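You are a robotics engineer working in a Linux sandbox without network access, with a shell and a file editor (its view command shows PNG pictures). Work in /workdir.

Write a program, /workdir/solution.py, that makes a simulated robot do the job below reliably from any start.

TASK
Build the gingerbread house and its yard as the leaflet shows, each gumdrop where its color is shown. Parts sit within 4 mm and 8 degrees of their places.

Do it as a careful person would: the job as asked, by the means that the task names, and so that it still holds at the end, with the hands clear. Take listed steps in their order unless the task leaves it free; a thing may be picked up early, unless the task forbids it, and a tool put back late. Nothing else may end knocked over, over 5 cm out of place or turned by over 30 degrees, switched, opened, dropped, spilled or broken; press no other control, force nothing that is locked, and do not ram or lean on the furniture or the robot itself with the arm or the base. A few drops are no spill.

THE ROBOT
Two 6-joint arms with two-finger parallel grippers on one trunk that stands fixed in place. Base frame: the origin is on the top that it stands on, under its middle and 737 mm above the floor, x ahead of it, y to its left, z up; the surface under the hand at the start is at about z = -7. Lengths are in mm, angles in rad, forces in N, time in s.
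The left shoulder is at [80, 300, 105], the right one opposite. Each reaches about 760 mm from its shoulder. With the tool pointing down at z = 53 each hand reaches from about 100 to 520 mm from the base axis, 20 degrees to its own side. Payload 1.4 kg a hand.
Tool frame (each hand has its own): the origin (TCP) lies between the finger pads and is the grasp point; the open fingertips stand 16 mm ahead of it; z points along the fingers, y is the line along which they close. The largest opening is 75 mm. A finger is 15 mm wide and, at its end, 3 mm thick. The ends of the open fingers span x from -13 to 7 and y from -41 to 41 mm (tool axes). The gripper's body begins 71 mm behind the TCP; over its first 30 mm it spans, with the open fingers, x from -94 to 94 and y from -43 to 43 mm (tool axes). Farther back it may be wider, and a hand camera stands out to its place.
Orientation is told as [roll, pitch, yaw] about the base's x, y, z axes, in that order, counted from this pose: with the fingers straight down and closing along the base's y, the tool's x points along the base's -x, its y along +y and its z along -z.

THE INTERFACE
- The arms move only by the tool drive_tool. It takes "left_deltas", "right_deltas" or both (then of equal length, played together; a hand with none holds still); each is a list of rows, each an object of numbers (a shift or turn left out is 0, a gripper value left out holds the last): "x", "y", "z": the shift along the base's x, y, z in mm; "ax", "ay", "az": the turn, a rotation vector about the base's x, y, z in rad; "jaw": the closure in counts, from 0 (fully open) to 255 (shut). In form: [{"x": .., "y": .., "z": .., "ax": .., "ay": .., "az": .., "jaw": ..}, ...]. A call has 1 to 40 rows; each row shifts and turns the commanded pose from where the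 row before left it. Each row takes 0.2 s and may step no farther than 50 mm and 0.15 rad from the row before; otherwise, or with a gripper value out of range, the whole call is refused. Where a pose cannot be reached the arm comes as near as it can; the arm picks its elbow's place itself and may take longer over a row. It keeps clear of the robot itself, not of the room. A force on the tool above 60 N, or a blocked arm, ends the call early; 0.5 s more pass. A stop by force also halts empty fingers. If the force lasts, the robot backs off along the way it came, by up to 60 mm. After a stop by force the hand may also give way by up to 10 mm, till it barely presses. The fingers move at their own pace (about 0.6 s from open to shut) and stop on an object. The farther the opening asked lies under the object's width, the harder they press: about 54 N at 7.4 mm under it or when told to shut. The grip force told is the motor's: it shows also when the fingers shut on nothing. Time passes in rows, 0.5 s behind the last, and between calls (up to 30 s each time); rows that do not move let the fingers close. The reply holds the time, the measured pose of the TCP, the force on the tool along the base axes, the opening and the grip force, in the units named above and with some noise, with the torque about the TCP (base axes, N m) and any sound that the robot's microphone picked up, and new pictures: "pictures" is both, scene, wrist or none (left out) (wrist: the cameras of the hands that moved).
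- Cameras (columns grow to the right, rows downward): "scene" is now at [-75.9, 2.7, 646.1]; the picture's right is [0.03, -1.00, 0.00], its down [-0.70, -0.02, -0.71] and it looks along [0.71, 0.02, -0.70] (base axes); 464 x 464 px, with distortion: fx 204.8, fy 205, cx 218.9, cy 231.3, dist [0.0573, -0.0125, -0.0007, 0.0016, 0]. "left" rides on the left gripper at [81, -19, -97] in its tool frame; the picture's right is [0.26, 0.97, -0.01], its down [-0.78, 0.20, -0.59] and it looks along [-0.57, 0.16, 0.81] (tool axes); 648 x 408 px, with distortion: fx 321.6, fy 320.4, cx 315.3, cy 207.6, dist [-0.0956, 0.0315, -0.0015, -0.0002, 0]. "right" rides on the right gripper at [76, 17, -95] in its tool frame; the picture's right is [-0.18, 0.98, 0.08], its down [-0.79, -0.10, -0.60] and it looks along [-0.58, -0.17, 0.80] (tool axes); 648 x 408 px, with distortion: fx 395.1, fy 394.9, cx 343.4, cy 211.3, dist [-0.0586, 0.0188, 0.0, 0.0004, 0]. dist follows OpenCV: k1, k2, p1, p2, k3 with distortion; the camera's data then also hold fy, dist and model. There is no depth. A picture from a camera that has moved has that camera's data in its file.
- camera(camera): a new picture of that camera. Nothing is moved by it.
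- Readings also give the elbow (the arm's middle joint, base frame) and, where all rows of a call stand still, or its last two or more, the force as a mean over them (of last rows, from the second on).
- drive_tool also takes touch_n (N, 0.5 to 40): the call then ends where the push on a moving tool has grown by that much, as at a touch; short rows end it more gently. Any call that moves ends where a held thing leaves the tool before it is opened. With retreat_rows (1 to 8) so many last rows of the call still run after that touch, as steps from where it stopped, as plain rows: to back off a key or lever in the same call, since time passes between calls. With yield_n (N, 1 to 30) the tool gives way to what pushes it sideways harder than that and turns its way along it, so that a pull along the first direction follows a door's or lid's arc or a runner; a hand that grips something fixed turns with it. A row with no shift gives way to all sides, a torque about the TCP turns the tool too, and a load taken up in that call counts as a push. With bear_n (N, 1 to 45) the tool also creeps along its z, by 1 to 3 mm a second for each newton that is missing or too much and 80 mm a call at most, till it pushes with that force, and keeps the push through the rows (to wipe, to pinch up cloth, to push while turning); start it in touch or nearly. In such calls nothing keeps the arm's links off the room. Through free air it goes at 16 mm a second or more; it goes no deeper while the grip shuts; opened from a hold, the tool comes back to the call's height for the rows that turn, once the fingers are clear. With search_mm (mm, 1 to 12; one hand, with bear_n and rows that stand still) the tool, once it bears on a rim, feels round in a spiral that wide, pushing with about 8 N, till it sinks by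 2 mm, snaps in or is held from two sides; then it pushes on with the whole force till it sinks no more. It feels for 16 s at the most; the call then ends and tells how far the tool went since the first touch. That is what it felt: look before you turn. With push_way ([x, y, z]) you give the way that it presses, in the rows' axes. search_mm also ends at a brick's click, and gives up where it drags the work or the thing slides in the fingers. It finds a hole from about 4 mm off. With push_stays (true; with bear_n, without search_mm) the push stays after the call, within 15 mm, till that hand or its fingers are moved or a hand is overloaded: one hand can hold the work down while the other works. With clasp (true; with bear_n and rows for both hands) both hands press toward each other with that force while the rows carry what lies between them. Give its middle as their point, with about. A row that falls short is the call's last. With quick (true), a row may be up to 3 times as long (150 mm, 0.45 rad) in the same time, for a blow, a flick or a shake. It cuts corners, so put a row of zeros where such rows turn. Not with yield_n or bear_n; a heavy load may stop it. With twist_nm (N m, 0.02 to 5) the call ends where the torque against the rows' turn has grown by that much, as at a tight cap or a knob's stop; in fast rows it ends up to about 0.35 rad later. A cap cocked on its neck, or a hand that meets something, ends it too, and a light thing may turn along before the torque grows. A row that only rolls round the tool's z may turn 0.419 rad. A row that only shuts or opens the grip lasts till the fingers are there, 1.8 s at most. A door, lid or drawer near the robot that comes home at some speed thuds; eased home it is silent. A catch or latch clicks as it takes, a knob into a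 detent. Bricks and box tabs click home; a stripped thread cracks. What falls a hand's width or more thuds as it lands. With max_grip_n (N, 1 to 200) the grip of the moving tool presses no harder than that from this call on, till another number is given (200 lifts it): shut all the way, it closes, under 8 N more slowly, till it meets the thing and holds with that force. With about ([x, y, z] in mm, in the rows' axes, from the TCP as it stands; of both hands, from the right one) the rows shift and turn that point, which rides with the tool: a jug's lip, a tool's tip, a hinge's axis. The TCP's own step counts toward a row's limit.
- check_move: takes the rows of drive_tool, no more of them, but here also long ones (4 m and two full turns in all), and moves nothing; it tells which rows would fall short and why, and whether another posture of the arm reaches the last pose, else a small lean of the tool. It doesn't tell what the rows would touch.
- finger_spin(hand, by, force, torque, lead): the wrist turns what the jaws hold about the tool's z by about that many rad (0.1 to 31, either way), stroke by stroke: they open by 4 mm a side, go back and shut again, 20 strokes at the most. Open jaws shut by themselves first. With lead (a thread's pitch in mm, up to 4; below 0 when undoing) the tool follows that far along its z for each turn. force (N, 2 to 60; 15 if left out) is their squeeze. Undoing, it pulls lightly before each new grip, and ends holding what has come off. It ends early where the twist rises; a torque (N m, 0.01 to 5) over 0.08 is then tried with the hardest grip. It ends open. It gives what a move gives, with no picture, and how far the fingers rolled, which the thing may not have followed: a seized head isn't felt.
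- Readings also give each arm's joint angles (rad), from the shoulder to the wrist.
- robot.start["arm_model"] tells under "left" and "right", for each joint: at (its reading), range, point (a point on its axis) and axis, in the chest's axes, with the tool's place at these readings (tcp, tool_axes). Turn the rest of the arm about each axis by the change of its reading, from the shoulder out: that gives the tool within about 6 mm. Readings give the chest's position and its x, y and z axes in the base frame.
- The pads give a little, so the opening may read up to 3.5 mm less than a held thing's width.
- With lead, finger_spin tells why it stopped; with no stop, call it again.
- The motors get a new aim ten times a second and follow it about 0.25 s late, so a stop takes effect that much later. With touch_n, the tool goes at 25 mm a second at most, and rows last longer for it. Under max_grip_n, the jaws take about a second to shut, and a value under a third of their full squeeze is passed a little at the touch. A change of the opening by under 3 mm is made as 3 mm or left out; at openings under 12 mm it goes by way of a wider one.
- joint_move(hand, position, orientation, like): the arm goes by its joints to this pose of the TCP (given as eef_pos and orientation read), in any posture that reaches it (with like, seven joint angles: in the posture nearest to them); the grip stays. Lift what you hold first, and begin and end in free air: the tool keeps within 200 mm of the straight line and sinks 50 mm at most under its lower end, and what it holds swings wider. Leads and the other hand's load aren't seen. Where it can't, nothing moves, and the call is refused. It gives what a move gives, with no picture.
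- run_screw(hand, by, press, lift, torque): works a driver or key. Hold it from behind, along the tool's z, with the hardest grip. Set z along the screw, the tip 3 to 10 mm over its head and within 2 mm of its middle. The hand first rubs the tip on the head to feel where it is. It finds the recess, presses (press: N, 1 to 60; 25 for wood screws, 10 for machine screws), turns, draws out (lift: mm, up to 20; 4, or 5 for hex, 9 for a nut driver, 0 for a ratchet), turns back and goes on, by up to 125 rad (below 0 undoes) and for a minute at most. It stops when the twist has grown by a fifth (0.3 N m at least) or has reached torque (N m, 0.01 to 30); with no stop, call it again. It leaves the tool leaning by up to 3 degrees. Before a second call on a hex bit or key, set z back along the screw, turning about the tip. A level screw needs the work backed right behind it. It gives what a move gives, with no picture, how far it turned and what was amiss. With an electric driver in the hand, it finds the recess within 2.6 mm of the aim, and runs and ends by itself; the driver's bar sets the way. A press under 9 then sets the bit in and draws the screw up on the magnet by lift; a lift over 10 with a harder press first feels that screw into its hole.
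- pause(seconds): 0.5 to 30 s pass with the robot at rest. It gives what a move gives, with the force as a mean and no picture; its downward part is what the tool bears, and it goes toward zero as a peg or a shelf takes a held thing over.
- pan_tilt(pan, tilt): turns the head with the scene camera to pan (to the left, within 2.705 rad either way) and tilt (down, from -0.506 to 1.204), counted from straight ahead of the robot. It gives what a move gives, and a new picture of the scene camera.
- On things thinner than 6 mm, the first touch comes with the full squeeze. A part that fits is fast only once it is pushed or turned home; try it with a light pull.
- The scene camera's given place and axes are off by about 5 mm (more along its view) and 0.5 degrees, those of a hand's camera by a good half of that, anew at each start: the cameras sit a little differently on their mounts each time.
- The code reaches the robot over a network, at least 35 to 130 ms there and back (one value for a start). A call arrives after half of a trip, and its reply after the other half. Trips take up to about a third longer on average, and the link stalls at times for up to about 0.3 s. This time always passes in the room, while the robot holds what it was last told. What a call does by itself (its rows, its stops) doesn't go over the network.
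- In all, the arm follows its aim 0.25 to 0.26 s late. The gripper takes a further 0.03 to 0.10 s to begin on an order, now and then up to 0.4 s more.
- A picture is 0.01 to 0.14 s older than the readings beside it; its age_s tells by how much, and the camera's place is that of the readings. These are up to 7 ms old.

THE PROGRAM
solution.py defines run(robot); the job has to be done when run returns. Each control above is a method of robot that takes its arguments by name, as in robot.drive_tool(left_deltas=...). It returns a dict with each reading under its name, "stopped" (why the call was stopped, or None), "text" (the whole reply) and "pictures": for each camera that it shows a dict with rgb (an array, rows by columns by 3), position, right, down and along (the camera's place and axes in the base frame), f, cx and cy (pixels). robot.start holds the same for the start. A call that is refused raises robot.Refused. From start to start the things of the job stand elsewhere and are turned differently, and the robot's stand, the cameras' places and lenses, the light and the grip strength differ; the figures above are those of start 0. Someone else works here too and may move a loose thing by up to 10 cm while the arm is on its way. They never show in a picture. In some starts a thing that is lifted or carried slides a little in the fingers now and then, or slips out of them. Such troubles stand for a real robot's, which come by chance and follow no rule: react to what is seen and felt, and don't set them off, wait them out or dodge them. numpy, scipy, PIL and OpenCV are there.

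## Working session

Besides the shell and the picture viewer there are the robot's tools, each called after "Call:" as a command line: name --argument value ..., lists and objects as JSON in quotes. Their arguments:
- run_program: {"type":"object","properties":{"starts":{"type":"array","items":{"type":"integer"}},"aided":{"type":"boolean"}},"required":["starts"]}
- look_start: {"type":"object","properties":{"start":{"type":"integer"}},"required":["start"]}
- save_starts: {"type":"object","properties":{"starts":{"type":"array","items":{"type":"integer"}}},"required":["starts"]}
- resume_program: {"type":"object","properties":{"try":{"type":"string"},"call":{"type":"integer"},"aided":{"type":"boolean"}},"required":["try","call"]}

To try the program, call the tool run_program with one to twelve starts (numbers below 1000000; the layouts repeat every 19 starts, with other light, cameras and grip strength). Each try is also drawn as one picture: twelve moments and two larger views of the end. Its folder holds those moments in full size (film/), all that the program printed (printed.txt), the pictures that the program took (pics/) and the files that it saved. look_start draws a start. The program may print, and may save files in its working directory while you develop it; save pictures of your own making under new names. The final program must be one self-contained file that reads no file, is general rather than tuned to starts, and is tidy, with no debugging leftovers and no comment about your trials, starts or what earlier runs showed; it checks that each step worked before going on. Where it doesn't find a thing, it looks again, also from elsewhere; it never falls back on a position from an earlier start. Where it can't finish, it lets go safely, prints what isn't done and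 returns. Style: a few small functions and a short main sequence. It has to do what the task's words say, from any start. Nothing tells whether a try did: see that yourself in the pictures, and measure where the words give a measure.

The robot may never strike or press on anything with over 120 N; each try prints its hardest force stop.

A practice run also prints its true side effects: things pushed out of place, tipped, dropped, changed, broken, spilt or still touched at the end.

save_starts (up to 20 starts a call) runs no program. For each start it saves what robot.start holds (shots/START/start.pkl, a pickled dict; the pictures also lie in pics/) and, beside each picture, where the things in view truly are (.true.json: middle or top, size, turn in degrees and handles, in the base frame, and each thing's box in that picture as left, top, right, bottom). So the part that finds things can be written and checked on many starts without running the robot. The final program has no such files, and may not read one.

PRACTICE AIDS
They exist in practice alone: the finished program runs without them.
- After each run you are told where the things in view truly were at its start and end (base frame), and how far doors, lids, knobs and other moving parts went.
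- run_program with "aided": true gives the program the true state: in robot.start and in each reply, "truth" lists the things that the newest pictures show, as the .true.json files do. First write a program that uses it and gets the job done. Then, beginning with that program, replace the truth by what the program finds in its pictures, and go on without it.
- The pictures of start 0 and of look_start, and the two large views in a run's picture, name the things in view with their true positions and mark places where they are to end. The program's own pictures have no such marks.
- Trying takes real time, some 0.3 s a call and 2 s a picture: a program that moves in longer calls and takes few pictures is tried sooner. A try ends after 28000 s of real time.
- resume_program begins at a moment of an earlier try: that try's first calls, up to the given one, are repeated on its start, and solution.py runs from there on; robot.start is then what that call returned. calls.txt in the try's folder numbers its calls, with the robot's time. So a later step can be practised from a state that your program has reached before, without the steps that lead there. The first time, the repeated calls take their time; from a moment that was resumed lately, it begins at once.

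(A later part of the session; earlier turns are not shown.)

View /workdir/tmp/a.png

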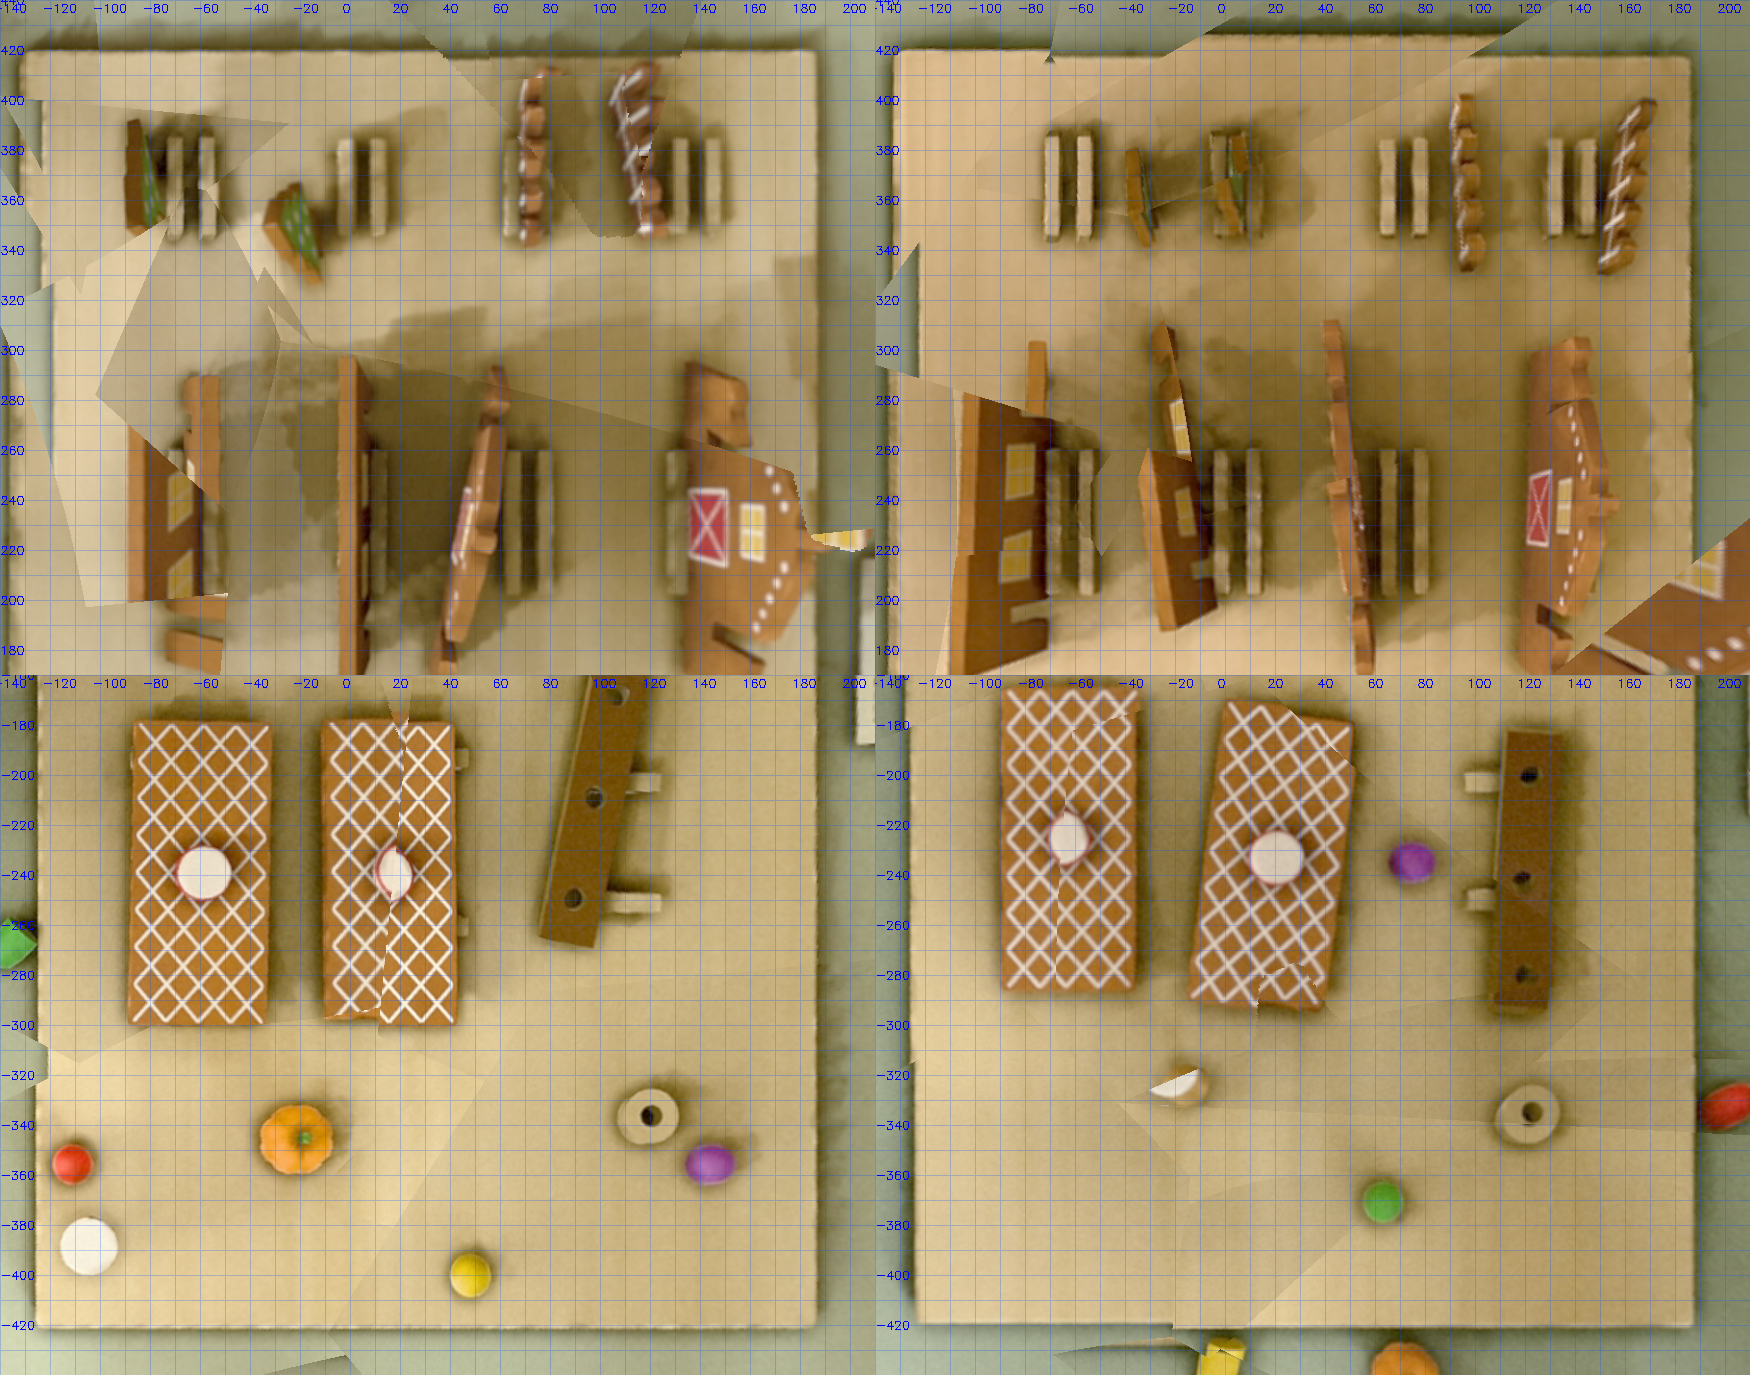

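```bash
cd /workdir && cat mk.sh && wc -l src/* && cat src/00_head.py src/10_geom.py src/15_shape.py
```

```text
#!/bin/bash
cd /workdir; cat src/*.py "$@" > solution.py; python3 -c "import ast;ast.parse(open('/workdir/solution.py').read())"; cat src/*.py > dev/sol.py
   22 src/00_head.py
  139 src/10_geom.py
  212 src/15_shape.py
   48 src/20_view.py
   85 src/30_cake.py
    6 src/35_kit.py
   77 src/40_fit.py
  186 src/50_arm.py
   97 src/60_bench.py
  872 total
"""Build the gingerbread house and its yard with two arms and their hand cameras.

Everything is reckoned in the cake board's frame (mm): the origin is the middle of the icing,
x points away from the robot, y to the left and z up. The icing beads serve as the target on
which the arms are calibrated. Parts are found and measured by fitting their shapes to pictures.
"""
import itertools
from types import SimpleNamespace

import cv2
import numpy as np
from numpy.linalg import inv, norm
from scipy.spatial.distance import cdist
from scipy.spatial.transform import Rotation

X, Y, Z = np.eye(3)


class Trouble(Exception):
    """A step did not work; the message tells why."""


# ---------------------------------------------------------------- geometry

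def pose(shift=(0, 0, 0), turn=(0, 0, 0)):
    """4x4 poses from shifts and rotation vectors; leading axes are broadcast."""
    shift, turn = np.broadcast_arrays(np.array(shift, float), np.array(turn, float))
    out = np.tile(np.eye(4), shift.shape[:-1] + (1, 1))
    out[..., :3, :3] = Rotation.from_rotvec(turn.reshape(-1, 3).copy()).as_matrix().reshape(turn.shape + (3,))
    out[..., :3, 3] = shift
    return out


def turned(axis, angle):
    """Poses turned about a unit axis by each of the angles."""
    cross, angle = np.pad(np.cross(np.eye(3), axis), (0, 1)), np.asarray(angle)[..., None, None]
    return np.eye(4) + np.sin(angle) * cross + (1 - np.cos(angle)) * (cross @ cross)


def sized(frames, factor):
    """The same poses with their shifts multiplied by a factor."""
    frames = np.array(frames)
    frames[..., :3, 3] *= factor
    return frames


def twist(frame):
    """Shift and rotation vector of poses, as six numbers each."""
    turn = Rotation.from_matrix(frame[..., :3, :3].reshape(-1, 3, 3)).as_rotvec()
    return np.concatenate([frame[..., :3, 3], turn.reshape(frame.shape[:-2] + (3,))], -1)


def step_between(start, end):
    """Shift and turn from one pose to another, in the axes that both are given in."""
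    step = twist(end @ inv(start))
    step[..., :3] = end[..., :3, 3] - start[..., :3, 3]
    return step


def stepped(start, step):
    end = pose(turn=step[..., 3:]) @ start
    end[..., :3, 3] = start[..., :3, 3] + step[..., :3]
    return end


def carry(frame, points):
    """Points given in a frame (or in each of many), told in the frame's parent."""
    return np.asarray(points) @ np.swapaxes(frame[..., :3, :3], -1, -2) + frame[..., None, :3, 3]


def unit(vectors):
    return vectors / (norm(vectors, axis=-1, keepdims=True) + 1e-12)


def grid(*axes):
    """All combinations of the given values, one to a row."""
    return np.stack(np.meshgrid(*axes, indexing="ij"), -1).reshape(-1, len(axes)).astype(float)


def sample(image, pixels):
    """The image's values at pixel positions of any array shape."""
    count = pixels.size // 2
    padded = np.zeros((count // 1024 + 1, 1024, 2), np.float32)
    padded.reshape(-1, 2)[:count].reshape(pixels.shape)[:] = pixels
    values = cv2.remap(image, padded, None, cv2.INTER_LINEAR, borderMode=cv2.BORDER_REPLICATE)
    return values.reshape((-1,) + image.shape[2:])[:count].reshape(pixels.shape[:-1] + image.shape[2:])


def solve(slopes, wanted, weights, sigma):
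    """Weighted least squares with a prior of zero +- sigma; gives the answer and its information."""
    information = slopes.T @ (slopes * weights[:, None])
    prior = np.diag(np.asarray(sigma, float) ** -2)
    return np.linalg.solve(information + prior, slopes.T @ (weights * wanted)), information


def cheapest(costs, surcharge):
    """Index and value of the least cost plus surcharge; the surcharge is reckoned only where it can matter."""
    order, best, least = np.argsort(costs), None, np.inf
    for chunk in np.array_split(order, len(order) // 48 + 1):
        chunk = chunk[costs[chunk] < least]
        if not len(chunk):
            break
        totals = costs[chunk] + surcharge(chunk)
        if totals.min() < least:
            best, least = chunk[totals.argmin()], totals.min()
    return best, least


def barred(condition):
    return np.where(condition, np.inf, 0.0)


# ---------------------------------------------------------------- arm kinematics

AXES = np.array([Z, Y, Y, Y, X, Z])
LINKS = np.array([[20, 0, 0], [0, 0, 264], [245, 0, 60], [0, 0, -74], [0, 0, 0], [-44, 0, -166.3]])
LINK_POSES = pose(LINKS)
JOINT_RANGE = np.array([[-2.0, -1.535, -1.535, -3.1, -1.535, -2.059], [2.0, 2.059, 1.483, -0.035, 1.535, 2.059]])
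FINGERS_DOWN = pose(turn=np.pi * Y)
HAND_MASS_CENTRE = np.array([[-43.0, 0, -131]])
SAG_PER_LEVER = np.array([0, 2.4e-5, 4e-6, 5.2e-5, 1.8e-5, 0])
WRIST_PLAY = np.array([0, 0, 0, 0.0026, 0.0033, 0])
SHOULDER_PLAY = 0.0021


def link_frames(joints):
    """The six joint frames and the tool frame, seen from the shoulder."""
    frame, frames = np.eye(4), []
    for i in range(6):
        frames.append(frame @ turned(AXES[i], joints[..., i]))
        frame = frames[-1] @ LINK_POSES[i]
    return np.stack(frames + [frame @ FINGERS_DOWN], -3)


def joint_angles(tool):
    """Joint angles for tool poses seen from the shoulder, and the margin to the arm's limits."""
    hand = tool @ FINGERS_DOWN @ pose(-LINKS[5])
    x, y, z = np.moveaxis(hand[..., :3, 3], -1, 0)
    swing = np.arctan2(y, x)
    wrist = turned(Z, -swing) @ hand
    pitch = np.arctan2(wrist[..., 0, 2], wrist[..., 2, 2])
    side, roll = -np.arcsin(np.clip(wrist[..., 1, 2], -1, 1)), np.arctan2(wrist[..., 1, 0], wrist[..., 1, 1])
    out, up = np.hypot(x, y) - LINKS[0, 0] - LINKS[3, 2] * np.sin(pitch), z - LINKS[3, 2] * np.cos(pitch)
    upper, fore = norm(LINKS[1]), norm(LINKS[2])
    stretch = (out ** 2 + up ** 2 - upper ** 2 - fore ** 2) / (2 * upper * fore)
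    fold = np.arccos(np.clip(stretch, -1, 1))
    lift = np.arctan2(out, up) - np.arctan2(fore * np.sin(fold), upper + fore * np.cos(fold))
    elbow = fold - np.arctan2(LINKS[2, 0], LINKS[2, 2])
    joints = np.stack([swing, lift, elbow, pitch - lift - elbow, side, roll], -1)
    margin = np.minimum(joints - JOINT_RANGE[0], JOINT_RANGE[1] - joints).min(-1)
    return joints, np.minimum(margin, 0.98 - stretch)


def sag(joints):
    """How far the hand's weight turns each joint beyond its reading."""
    frames = link_frames(joints)
    arms = carry(frames[..., 6, :, :], HAND_MASS_CENTRE) - frames[..., :6, :3, 3]
    levers = (np.cross(arms, -Z) * np.einsum("...ijk,ik->...ij", frames[..., :6, :3, :3], AXES)).sum(-1)
    return SAG_PER_LEVER * levers + WRIST_PLAY * np.tanh(levers / 7.5)


# ---------------------------------------------------------------- shapes

GINGER, WHITE, RED, YELLOW, GREEN, PURPLE, ORANGE, CHOCOLATE, WAFER, WOOD, GREY = range(11)
PIXELS_PER_MM = 4


def walk(ring, spacing):
    """Evenly spread points on a counterclockwise ring, with outward normals and the lengths they stand for."""
    found = []
    for start, end in zip(ring, np.roll(ring, -1, 0)):
        length = norm(end - start)
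        count = int(length / spacing) + 1
        points = start + np.outer(np.arange(0.5, count) / count, end - start)
        found.append(np.c_[points, np.tile([*unit(end - start)[::-1] * (1, -1), length / count], (count, 1))])
    found = np.vstack(found)
    return found[:, :2], found[:, 2:4], found[:, 4]


def table(*columns):
    """Rows of numbers from columns that are arrays, or constants for all rows."""
    count = len(columns[0])
    return np.hstack([np.broadcast_to(column, (count, np.shape(np.atleast_1d(column))[-1])) for column in columns])


class Solid:
    """A body made from flat rings.

    Rows of skin: point, normal, area, colour.
    Rows of edges: point, the normals on both sides, tangent, and the colour inside."""

    def __init__(self, rings, frame):
        self.rings, self.frame = [np.array(ring, float) for ring in rings], frame
        self.corner = self.rings[0].min(0) - 70
        self.canvas = np.zeros(np.int32((np.ptp(self.rings[0], axis=0) + 140) * PIXELS_PER_MM)[::-1], np.uint8)
        inside = cv2.fillPoly(self.canvas.copy(), [self.fixed_point(ring) for ring in self.rings], 1, shift=4)
        self.field = (cv2.distanceTransform(1 - inside, cv2.DIST_L2, 5) + inside
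                      - cv2.distanceTransform(inside, cv2.DIST_L2, 5)) / PIXELS_PER_MM

    def on_canvas(self, flat):
        return (np.asarray(flat) - self.corner) * PIXELS_PER_MM

    def fixed_point(self, flat):
        return np.int32(np.round(self.on_canvas(flat) * 16))

    def placed(self, rows, vectors):
        """Rows that begin with a point and so many vectors, told in the shape's frame."""
        rows = np.vstack(rows)
        rows[:, :3 + 3 * vectors] = (rows[:, :3 + 3 * vectors].reshape(-1, 3) @ self.frame[:3, :3].T).reshape(len(rows), -1)
        rows[:, :3] += self.frame[:3, 3]
        return rows


class Slab(Solid):
    """An outline with holes, extruded along its frame's z; marks are painted on the faces named by sides."""

    def __init__(self, rings, thickness, colour, frame, marks=(), sides=(1, -1), spacing=2.0):
        super().__init__(rings, frame)
        self.half, paint = thickness / 2, self.canvas + colour
        for shade, width, points in marks:
            if width:
                cv2.polylines(paint, [self.fixed_point(points)], True, shade, round(width * PIXELS_PER_MM) - 1, shift=4)
            else:
                cv2.fillPoly(paint, [self.fixed_point(points)], shade, shift=4)
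        spots = grid(*map(np.arange, self.rings[0].min(0) + 0.7, self.rings[0].max(0), [spacing] * 2))
        spots = spots[sample(self.field, self.on_canvas(spots)) < -0.4]
        shades = paint[tuple(np.int32(self.on_canvas(spots).round()).T[::-1])][:, None]
        skin = [table(spots, side * self.half, side * Z, spacing ** 2, shades if side in sides else colour) for side in (1, -1)]
        edges = [self.piping(paint == WHITE, side) for side in sides if marks]
        for ring in self.rings:
            points, normals, lengths = walk(ring, spacing)
            turns = walk(ring, np.inf)[1]
            for side in (1, -1):
                edges.append(table(points, side * self.half, side * Z, normals, 0, normals[:, ::-1] * (-1, 1), 0, colour))
                edges.append(table(ring, side * self.half / 3, turns, 0, np.roll(turns, 1, 0), 0, Z, colour))
                skin.append(table(points, side * self.half / 2, normals, 0, lengths[:, None] * self.half, colour))
        self.skin, self.edges = self.placed(skin, 1), self.placed(edges, 3)

    def piping(self, white, side):
        """Edges of the white icing on one face; their second normal points away from the white."""
        white = np.uint8(white)
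        columns, rows = np.vstack(cv2.findContours(white, cv2.RETR_LIST, cv2.CHAIN_APPROX_NONE)[0])[::11, 0].T
        away = -unit(np.dstack(np.gradient(cv2.GaussianBlur(np.float32(white), (0, 0), 2)))[rows, columns, ::-1])
        points = np.c_[columns, rows] / PIXELS_PER_MM + self.corner + away * 0.5 / PIXELS_PER_MM
        return table(points, side * (self.half + 0.1), side * Z, away * 1e-3, side, away[:, ::-1] * (-1, 1), 0, WHITE)

    def distance(self, points):
        across, along = sample(self.field, self.on_canvas(points[..., :2])), abs(points[..., 2]) - self.half
        return np.hypot(across.clip(0), along.clip(0)) + np.maximum(across, along).clip(max=0)


class Spun(Solid):
    """A profile of radii and heights, spun round its frame's z."""

    def __init__(self, profile, colour, frame=np.eye(4)):
        super().__init__([mirrored(profile)], frame)
        points, normals, lengths = walk(self.rings[0], 2.0)
        turns, step = walk(self.rings[0], np.inf)[1], np.pi / 16
        skin, edges = [], []
        for angle in np.arange(0, np.pi, step):
            left, here, right = ([[np.cos(a), np.sin(a), 0], Z] for a in (angle - step / 2, angle, angle + step / 2))
            areas = (lengths * abs(points[:, 0]) * step)[:, None]
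            skin.append(table(points @ here, normals @ here, areas, colour))
            edges.append(table(points @ here, normals @ left, normals @ right, normals[:, ::-1] * (-1, 1) @ here, colour))
            edges.append(table(self.rings[0] @ here, turns @ here, np.roll(turns, 1, 0) @ here, np.cross(*here), colour))
        self.skin, self.edges = self.placed(skin, 1), self.placed(edges, 3)

    def distance(self, points):
        return sample(self.field, self.on_canvas(np.stack([norm(points[..., :2], axis=-1), points[..., 2]], -1)))


class Shape:
    """Solids that are joined into one thing."""

    def __init__(self, *solids):
        self.solids = solids
        skin, edges = np.vstack([solid.skin for solid in solids]), np.vstack([solid.edges for solid in solids])
        self.low, self.high = edges[:, :3].min(0), edges[:, :3].max(0)
        self.middle = (self.low + self.high) / 2
        self.skin = np.random.default_rng(0).permutation(skin[self.distance(skin[:, :3] + 0.8 * skin[:, 3:6]) > 0.2])
        self.edges = edges[self.distance(edges[:, :3] + unit(edges[:, 3:6] + edges[:, 6:9])) > 0.2]

    def distance(self, points):
        return np.min([solid.distance(carry(inv(solid.frame), points)) for solid in self.solids], 0)

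    def hides(self, points, eye):
        """Whether the shape lies between each point and the eye."""
        ways = unit(eye - points) + 1e-9
        crossings = (np.array([self.low, self.high])[:, None] - points) / ways
        enter = crossings.min(0).max(1).clip(0.5)
        leave = np.minimum(crossings.max(0).min(1), norm(eye - points, axis=1))
        hit = enter < leave
        if hit.any():
            depths = np.linspace(enter[hit], leave[hit], 18)[1:-1, :, None]
            hit[hit] = self.distance(points[hit] + depths * ways[hit]).min(0) < -0.3
        return hit

    def contour(self, eye):
        """The edges that show from the eye: points, tangents, outward vectors (zero on creases) and colours."""
        points, first, second, tangents, colours = np.split(self.edges, [3, 6, 9, 12], 1)
        ways = unit(eye - points)
        facing, bend = np.array([(first * ways).sum(1), (second * ways).sum(1)]), (first * second).sum(1)
        rim = facing.prod(0) < 0
        crease, mark = (facing.min(0) > 0.12) & (bend < 0.6), (facing.min(0) > 0.3) & (bend > 0.99999) & (first != second).any(1)
        keep = rim | crease | mark
        outward = rim[:, None] * (first + second) + mark[:, None] * unit(second - first)
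        return points[keep], tangents[keep], outward[keep], np.int32(colours[keep, 0])


class Thing:
    """A shape at a pose."""

    def __init__(self, shape, frame=np.eye(4)):
        self.shape, self.pose = shape, frame

    @property
    def middle(self):
        return carry(self.pose, self.shape.middle)[0]

    def hides(self, points, eye):
        return self.shape.hides(carry(inv(self.pose), points), carry(inv(self.pose), eye)[0])


def clearance(things, centres, radii, enough=25.0):
    """The least gap between each set of balls and the things, told up to a gap that is enough."""
    gaps = np.full(centres.shape[:-1], enough)
    radii = np.broadcast_to(radii, gaps.shape)
    for thing in things:
        local = carry(inv(thing.pose), centres)
        beyond = abs(local - thing.shape.middle) - (thing.shape.high - thing.shape.middle)
        near = np.maximum.reduce(np.moveaxis(beyond, -1, 0).copy()) < radii + enough
        if near.any():
            gaps[near] = np.minimum(gaps[near], thing.shape.distance(local[near]) - radii[near])
    return gaps.min(-1)


def mirrored(half):
    """A ring from its right half, given from the bottom up."""
    return np.r_[half, np.multiply(half, (-1, 1))[::-1]]


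def rectangle(x, y, half_x, half_y):
    return mirrored([(half_x, -half_y), (half_x, half_y)]) + (x, y)


def hole(x, radius):
    angles = np.arange(16) * np.pi / 8
    return np.c_[x + radius * np.sin(angles), radius * np.cos(angles)]


class Block(Shape):
    """A plain box between two corners that only has to be kept clear of."""

    def __init__(self, low, high):
        self.low, self.high = np.array(low, float), np.array(high, float)
        self.middle = (self.low + self.high) / 2

    def distance(self, points):
        beyond = abs(points - self.middle) - (self.high - self.middle)
        return norm(beyond.clip(0), axis=-1) + beyond.max(-1).clip(max=0)


class Balls(Block):
    """A cluster of balls that has to be kept clear of."""

    def __init__(self, centres, radii):
        super().__init__((centres - radii[:, None]).min(0), (centres + radii[:, None]).max(0))
        self.centres, self.radii = centres, radii

    def distance(self, points):
        return (cdist(points.reshape(-1, 3), self.centres) - self.radii).min(1).reshape(points.shape[:-1])
```

```bash
cd /workdir && cat src/20_view.py src/30_cake.py src/35_kit.py src/40_fit.py
```

```text
# ---------------------------------------------------------------- pictures

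class View:
    """A picture, freed of its lens's distortion, with its camera's pose."""

    def __init__(self, picture):
        axes = Rotation.from_matrix(np.transpose([picture["right"], picture["down"], picture["along"]]))
        self.pose = self.reading = pose(picture["position"], axes.as_rotvec())
        self.lens = np.array([[picture["f"], 0, picture["cx"]], [0, picture.get("fy", picture["f"]), picture["cy"]], Z])
        size, distortion = picture["rgb"].shape[1::-1], np.array(picture.get("dist", np.zeros(5)), float)
        source = cv2.initUndistortRectifyMap(self.lens, distortion, None, self.lens, size, cv2.CV_32FC2)[0]
        self.rgb = cv2.remap(picture["rgb"], source, None, cv2.INTER_CUBIC, borderMode=cv2.BORDER_REPLICATE)
        self.log = np.log(cv2.GaussianBlur(np.float32(self.rgb), (0, 0), 0.7) + 10)
        self.free = np.pad(np.float32(((source > 0) & (source < size)).all(2))[3:-3, 3:-3], 3)
        self.things = []

    @property
    def eye(self):
        return self.pose[:3, 3]

    def pixels(self, points, frame=np.eye(4)):
        """Where points that are given in a frame (or in each of many) show."""
        matrix = (self.lens @ (inv(self.pose) @ frame)[..., :3, :]).astype(points.dtype)
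        seen = matrix[..., :3] @ np.swapaxes(points, -1, -2) + matrix[..., 3:]
        return np.swapaxes(seen[..., :2, :] / np.maximum(seen[..., 2:, :], 1e-3), -1, -2)

    def slopes(self, points, pivot):
        """How the points' pixels move with each of the six small motions of the pivot frame."""
        steps = np.diag([1e-2] * 3 + [1e-4] * 3)
        moved = self.pixels(points, pivot @ pose(steps[:, :3], steps[:, 3:]) @ inv(pivot))
        return np.moveaxis(moved - self.pixels(points), 0, -1) / steps.diagonal()

    def cover(self, corners):
        """Mark the picture as hidden behind a convex body."""
        corners = corners[(corners - self.eye) @ self.pose[:3, 2] > 8]
        if len(corners):
            outline = cv2.convexHull(np.int32(self.pixels(corners).round()))
            cv2.fillConvexPoly(self.free, outline, 0)
            cv2.polylines(self.free, [outline], True, 0, 7)

    def shows(self, points, things=()):
        """Whether each point is in the picture, and hidden neither by a hand nor by one of the things."""
        shown = sample(self.free, self.pixels(points)) > 0.99
        for thing in things:
            shown[shown] = ~thing.hides(points[shown], self.eye)
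        return shown


# ---------------------------------------------------------------- the cake board

ICING_HALF = (105.8, 125.0)
GABLE_X = (69.3, -11.65)
HOUSE_X = 28.83
TREE_AT, FENCE_AT, PUMPKIN_AT = (28.83, 100.2), (-88.7, 78.95), (-43.45, -78.9)
GUMDROPS_AT = grid((-48.25, -84.85), (19.25, -19.25))


def groove(x, y, half, count, stop):
    """Beads (x, y, z, radius, half height) of two rows with a stop at each end."""
    spots = np.r_[grid((-6.35, 6.35), np.linspace(-half, half, count)), grid((-2.9, 2.9), (-stop, stop))]
    return np.c_[spots + (x, y), np.tile((3.66, 3.0, 3.97), (len(spots), 1))]


def ring(x, y, radius, count):
    angles = np.arange(count) * 2 * np.pi / count
    return np.c_[x + radius * np.sin(angles), y - radius * np.cos(angles), np.tile((2.3, 2.6, 2.7), (count, 1))]


def bead_heights(beads, points, eye):
    """At what share of its height a bead is met on the way from each point to the eye; 0 if none is."""
    radii = beads[:, [3, 3, 4]]
    start, way = (points[:, None] - beads[:, :3]) / radii, unit((eye - points)[:, None] / radii)
    along = -(start * way).sum(-1)
    inside = 0.98 - (start * start).sum(-1) + along * along
    heights = (along + np.sqrt(abs(inside))) * way[..., 2] * radii[:, 2] / (beads[:, 2] + beads[:, 4])
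    return np.where(inside > 0, heights, 0).max(1).clip(0)


BEADS = ([groove(x, 0, 25.95, 12, 67.4) for x in GABLE_X] + [ring(*PUMPKIN_AT, 12.9, 17)]
         + [ring(x, y, 11.5, 15) for x, y in GUMDROPS_AT]
         + [groove(TREE_AT[0], side * TREE_AT[1], 6.9, 4, 14.35) for side in (1, -1)]
         + [groove(FENCE_AT[0], side * FENCE_AT[1], 21.2, 10, 35.65) for side in (1, -1)])


def bead_patches(eye):
    """For each group of beads: points on the icing, and how bright each looks from the eye."""
    for beads in BEADS:
        low, high = beads.min(0) - 12, beads.max(0) + 12
        points = grid(np.arange(low[0], high[0], 2), np.arange(low[1], high[1], 2), [0])
        gaps = norm(points[:, None, :2] - beads[:, :2], axis=2)
        points, gaps = points[gaps.min(1) < 12], gaps[gaps.min(1) < 12]
        shade = 1 - 0.7 * np.tanh(0.5 * np.exp(-gaps ** 2 / 50).sum(1))
        heights = bead_heights(beads, points, eye)
        yield points, np.where(heights > 0, 0.25 + 0.7 * heights ** 2, shade)


def cake_contour(eye):
    """Points and tangents of the beads' outlines and of the icing's far edges."""
    found = []
    angles = np.arange(10)[:, None] * np.pi / 5
    for beads in BEADS:
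        radii = beads[:, None, [3, 3, 4]]
        way = unit((eye - beads[:, None, :3]) / radii)
        across = unit(np.cross(way, (0.3, 0.1, 0)))
        rim = across * np.cos(angles) + np.cross(way, across) * np.sin(angles)
        edge = np.concatenate([beads[:, None, :3] + rim * radii, np.cross(way, rim) * radii], 2).reshape(-1, 6)
        found.append(edge[(edge[:, 2] > 0.7) & (bead_heights(beads, edge[:, :3], eye) == 0)])
    corners = np.pad(rectangle(0, 0, *ICING_HALF), ((0, 0), (0, 1)))
    for start, end in zip(corners, np.roll(corners, -1, 0)):
        if np.cross(end - start, eye - start)[2] > 0:
            found.append(table(np.linspace(start, end, 62)[1:-1], end - start))
    found = np.vstack(found)
    return found[:, :3], unit(found[:, 3:])


def find_cake(view):
    """The cake board's rough pose in the base frame: a rectangle that is bluer than the wood round it."""
    blueness = view.log[..., 2] - view.log[..., 0]
    spots = grid(np.arange(-300, 301, 2), np.arange(-360, 361, 2), [0])
    best = (0, None)
    for yaw in np.radians(np.arange(-20, 21)):
        frame = pose((320, 0, 13), yaw * Z)
        top = sample(blueness, view.pixels(spots, frame)).reshape(301, 361)
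        rises = [cv2.blur((np.roll(top, -2, axis) - np.roll(top, 2, axis)).clip(-0.3, 0.3), size)
                 for axis, size in enumerate([(121, 1), (1, 101)])]
        for scale in np.arange(0.94, 1.07, 0.015):
            halves = np.int32((np.add(ICING_HALF, 5) * scale / 2).round())
            score = sum(np.roll(rises[i], halves[i], i) - np.roll(rises[i], -halves[i], i) for i in (0, 1))
            if score.max() > best[0]:
                best = (score.max(), frame @ pose(spots[score.argmax()]))
    return best[1]


ROOM = [((-200, -60, -20), (0, 60, 800)), ((-300, 590, -20), (900, 700, 900)), ((640, -900, -20), (800, 700, 900)),
        ((20, 255, -20), (110, 345, 145)), ((20, -345, -20), (110, -255, 145)),
        ((20, 195, -20), (100, 405, 20)), ((20, -405, -20), (100, -195, 20))]
FIXTURES = [((-600, -900, -200), (600, 900, -20)), ((-125, -424, -50), (193, 424, -8)), ((-110.7, -130, -50), (110.7, 130, 0))]


# ---------------------------------------------------------------- fitting shapes to pictures

ACROSS = np.arange(-10, 10.1, 0.5)


def edge_evidence(view, points, tangents):
    """Image normals of a contour, and how much of an edge the picture has at each step along them."""
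    pixels = view.pixels(points)
    along = unit(view.pixels(points + 0.1 * tangents) - pixels)
    normals = along[:, ::-1] * (1, -1)
    lines = pixels[:, None] + ACROSS[:, None] * normals[:, None]
    profile = sum(sample(view.log, lines + k * along[:, None]) for k in (-1, 0, 1)) / 3
    rise = np.sqrt((np.gradient(profile, 0.5, axis=1) ** 2).mean(2))
    peak = (rise >= np.roll(rise, 1, 1)) & (rise >= np.roll(rise, -1, 1)) & (abs(ACROSS) < ACROSS[-1])
    return normals, cv2.GaussianBlur(np.float32(peak * (rise / (rise + 0.03)) ** 2), (5, 1), 0.8)


def align(contours, pivot, sigma, spreads=(2, 1.4, 1, 0.8)):
    """The small motion that lays contours (view, points, tangents) on the pictures' edges."""
    slopes, evidence = [np.zeros((0, 6))], [np.zeros((0, len(ACROSS)))]
    for view, points, tangents in contours:
        if len(points):
            normals, found = edge_evidence(view, points, tangents)
            slopes.append(np.einsum("nai,na->ni", view.slopes(points, pivot), normals))
            evidence.append(found)
    slopes, evidence, step = np.vstack(slopes), np.vstack(evidence), np.zeros(6)
    for spread in np.repeat(spreads, 4):
        pull = evidence * np.exp(-0.5 * ((ACROSS - (slopes @ step)[:, None]) / spread) ** 2) / spread + 1e-12
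        step, information = solve(slopes, pull @ ACROSS / pull.sum(1), pull.sum(1) / 15, sigma)
    return SimpleNamespace(motion=pivot @ pose(step[:3], step[3:]) @ inv(pivot), information=information,
                           count=len(pull), quality=pull.sum() / (len(pull) + 10))


def match_beads(view, things, reach, stride):
    """For each group of beads in sight: its middle, its weight and its likeness at shifts in the picture."""
    grey = cv2.GaussianBlur(view.log.mean(2), (0, 0), 0.7 * stride)
    shifts = grid(*[np.arange(-reach, reach + 1, stride)] * 2)
    found = []
    for points, brightness in bead_patches(view.eye):
        shown = view.shows(points, things)
        if shown.sum() >= 120:
            seen = sample(grey, view.pixels(points[shown])[:, None] + shifts)
            seen -= seen.mean(0)
            likeness = unit(brightness[shown] - brightness[shown].mean()) @ seen
            likeness /= np.sqrt((seen ** 2).sum(0) + len(seen) * 0.03 ** 2)
            found.append((points[shown].mean(0), min(1, shown.sum() / 400), likeness))
    return (shifts, *map(np.array, zip(*found))) if found else None


def shift_camera(view, middles, shifts, weights, sigma):
    """Move the view's camera so that most of the middles show shifted as told."""
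    slopes, trust = view.slopes(middles, view.pose), weights
    for _ in range(6):
        step = solve(slopes.reshape(-1, 6), shifts.ravel(), 2 * trust.repeat(2), sigma)[0]
        trust = weights / (1 + ((slopes @ step - shifts) ** 2).sum(1) / 4)
    view.pose = view.pose @ inv(pose(step[:3], step[3:]))


def locate_camera(view, things, searches, sigma):
    """Correct the view's pose by the beads that it shows; searches are (reach, stride) in pixels."""
    for reach, stride in searches:
        matches = match_beads(view, things, reach, stride)
        if matches:
            shifts, middles, weights, likeness = matches
            if reach > 30:
                side = 2 * reach // stride + 1
                near = [cv2.dilate(row.reshape(side, side), np.ones((3, 3))).ravel() for row in likeness]
                likeness[:] = weights @ (near + 0.3 * likeness) / weights.sum()
            shift_camera(view, middles, shifts[likeness.argmax(1)], weights * likeness.max(1).clip(0) ** 2, sigma)
    for spreads in ((2, 1.4, 1), (1, 0.8)):
        points, tangents = cake_contour(view.eye)
        shown = view.shows(points, things)
        fit = align([(view, points[shown], tangents[shown])], view.pose, sigma, spreads)
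        view.pose = inv(fit.motion) @ view.pose
    return fit
```

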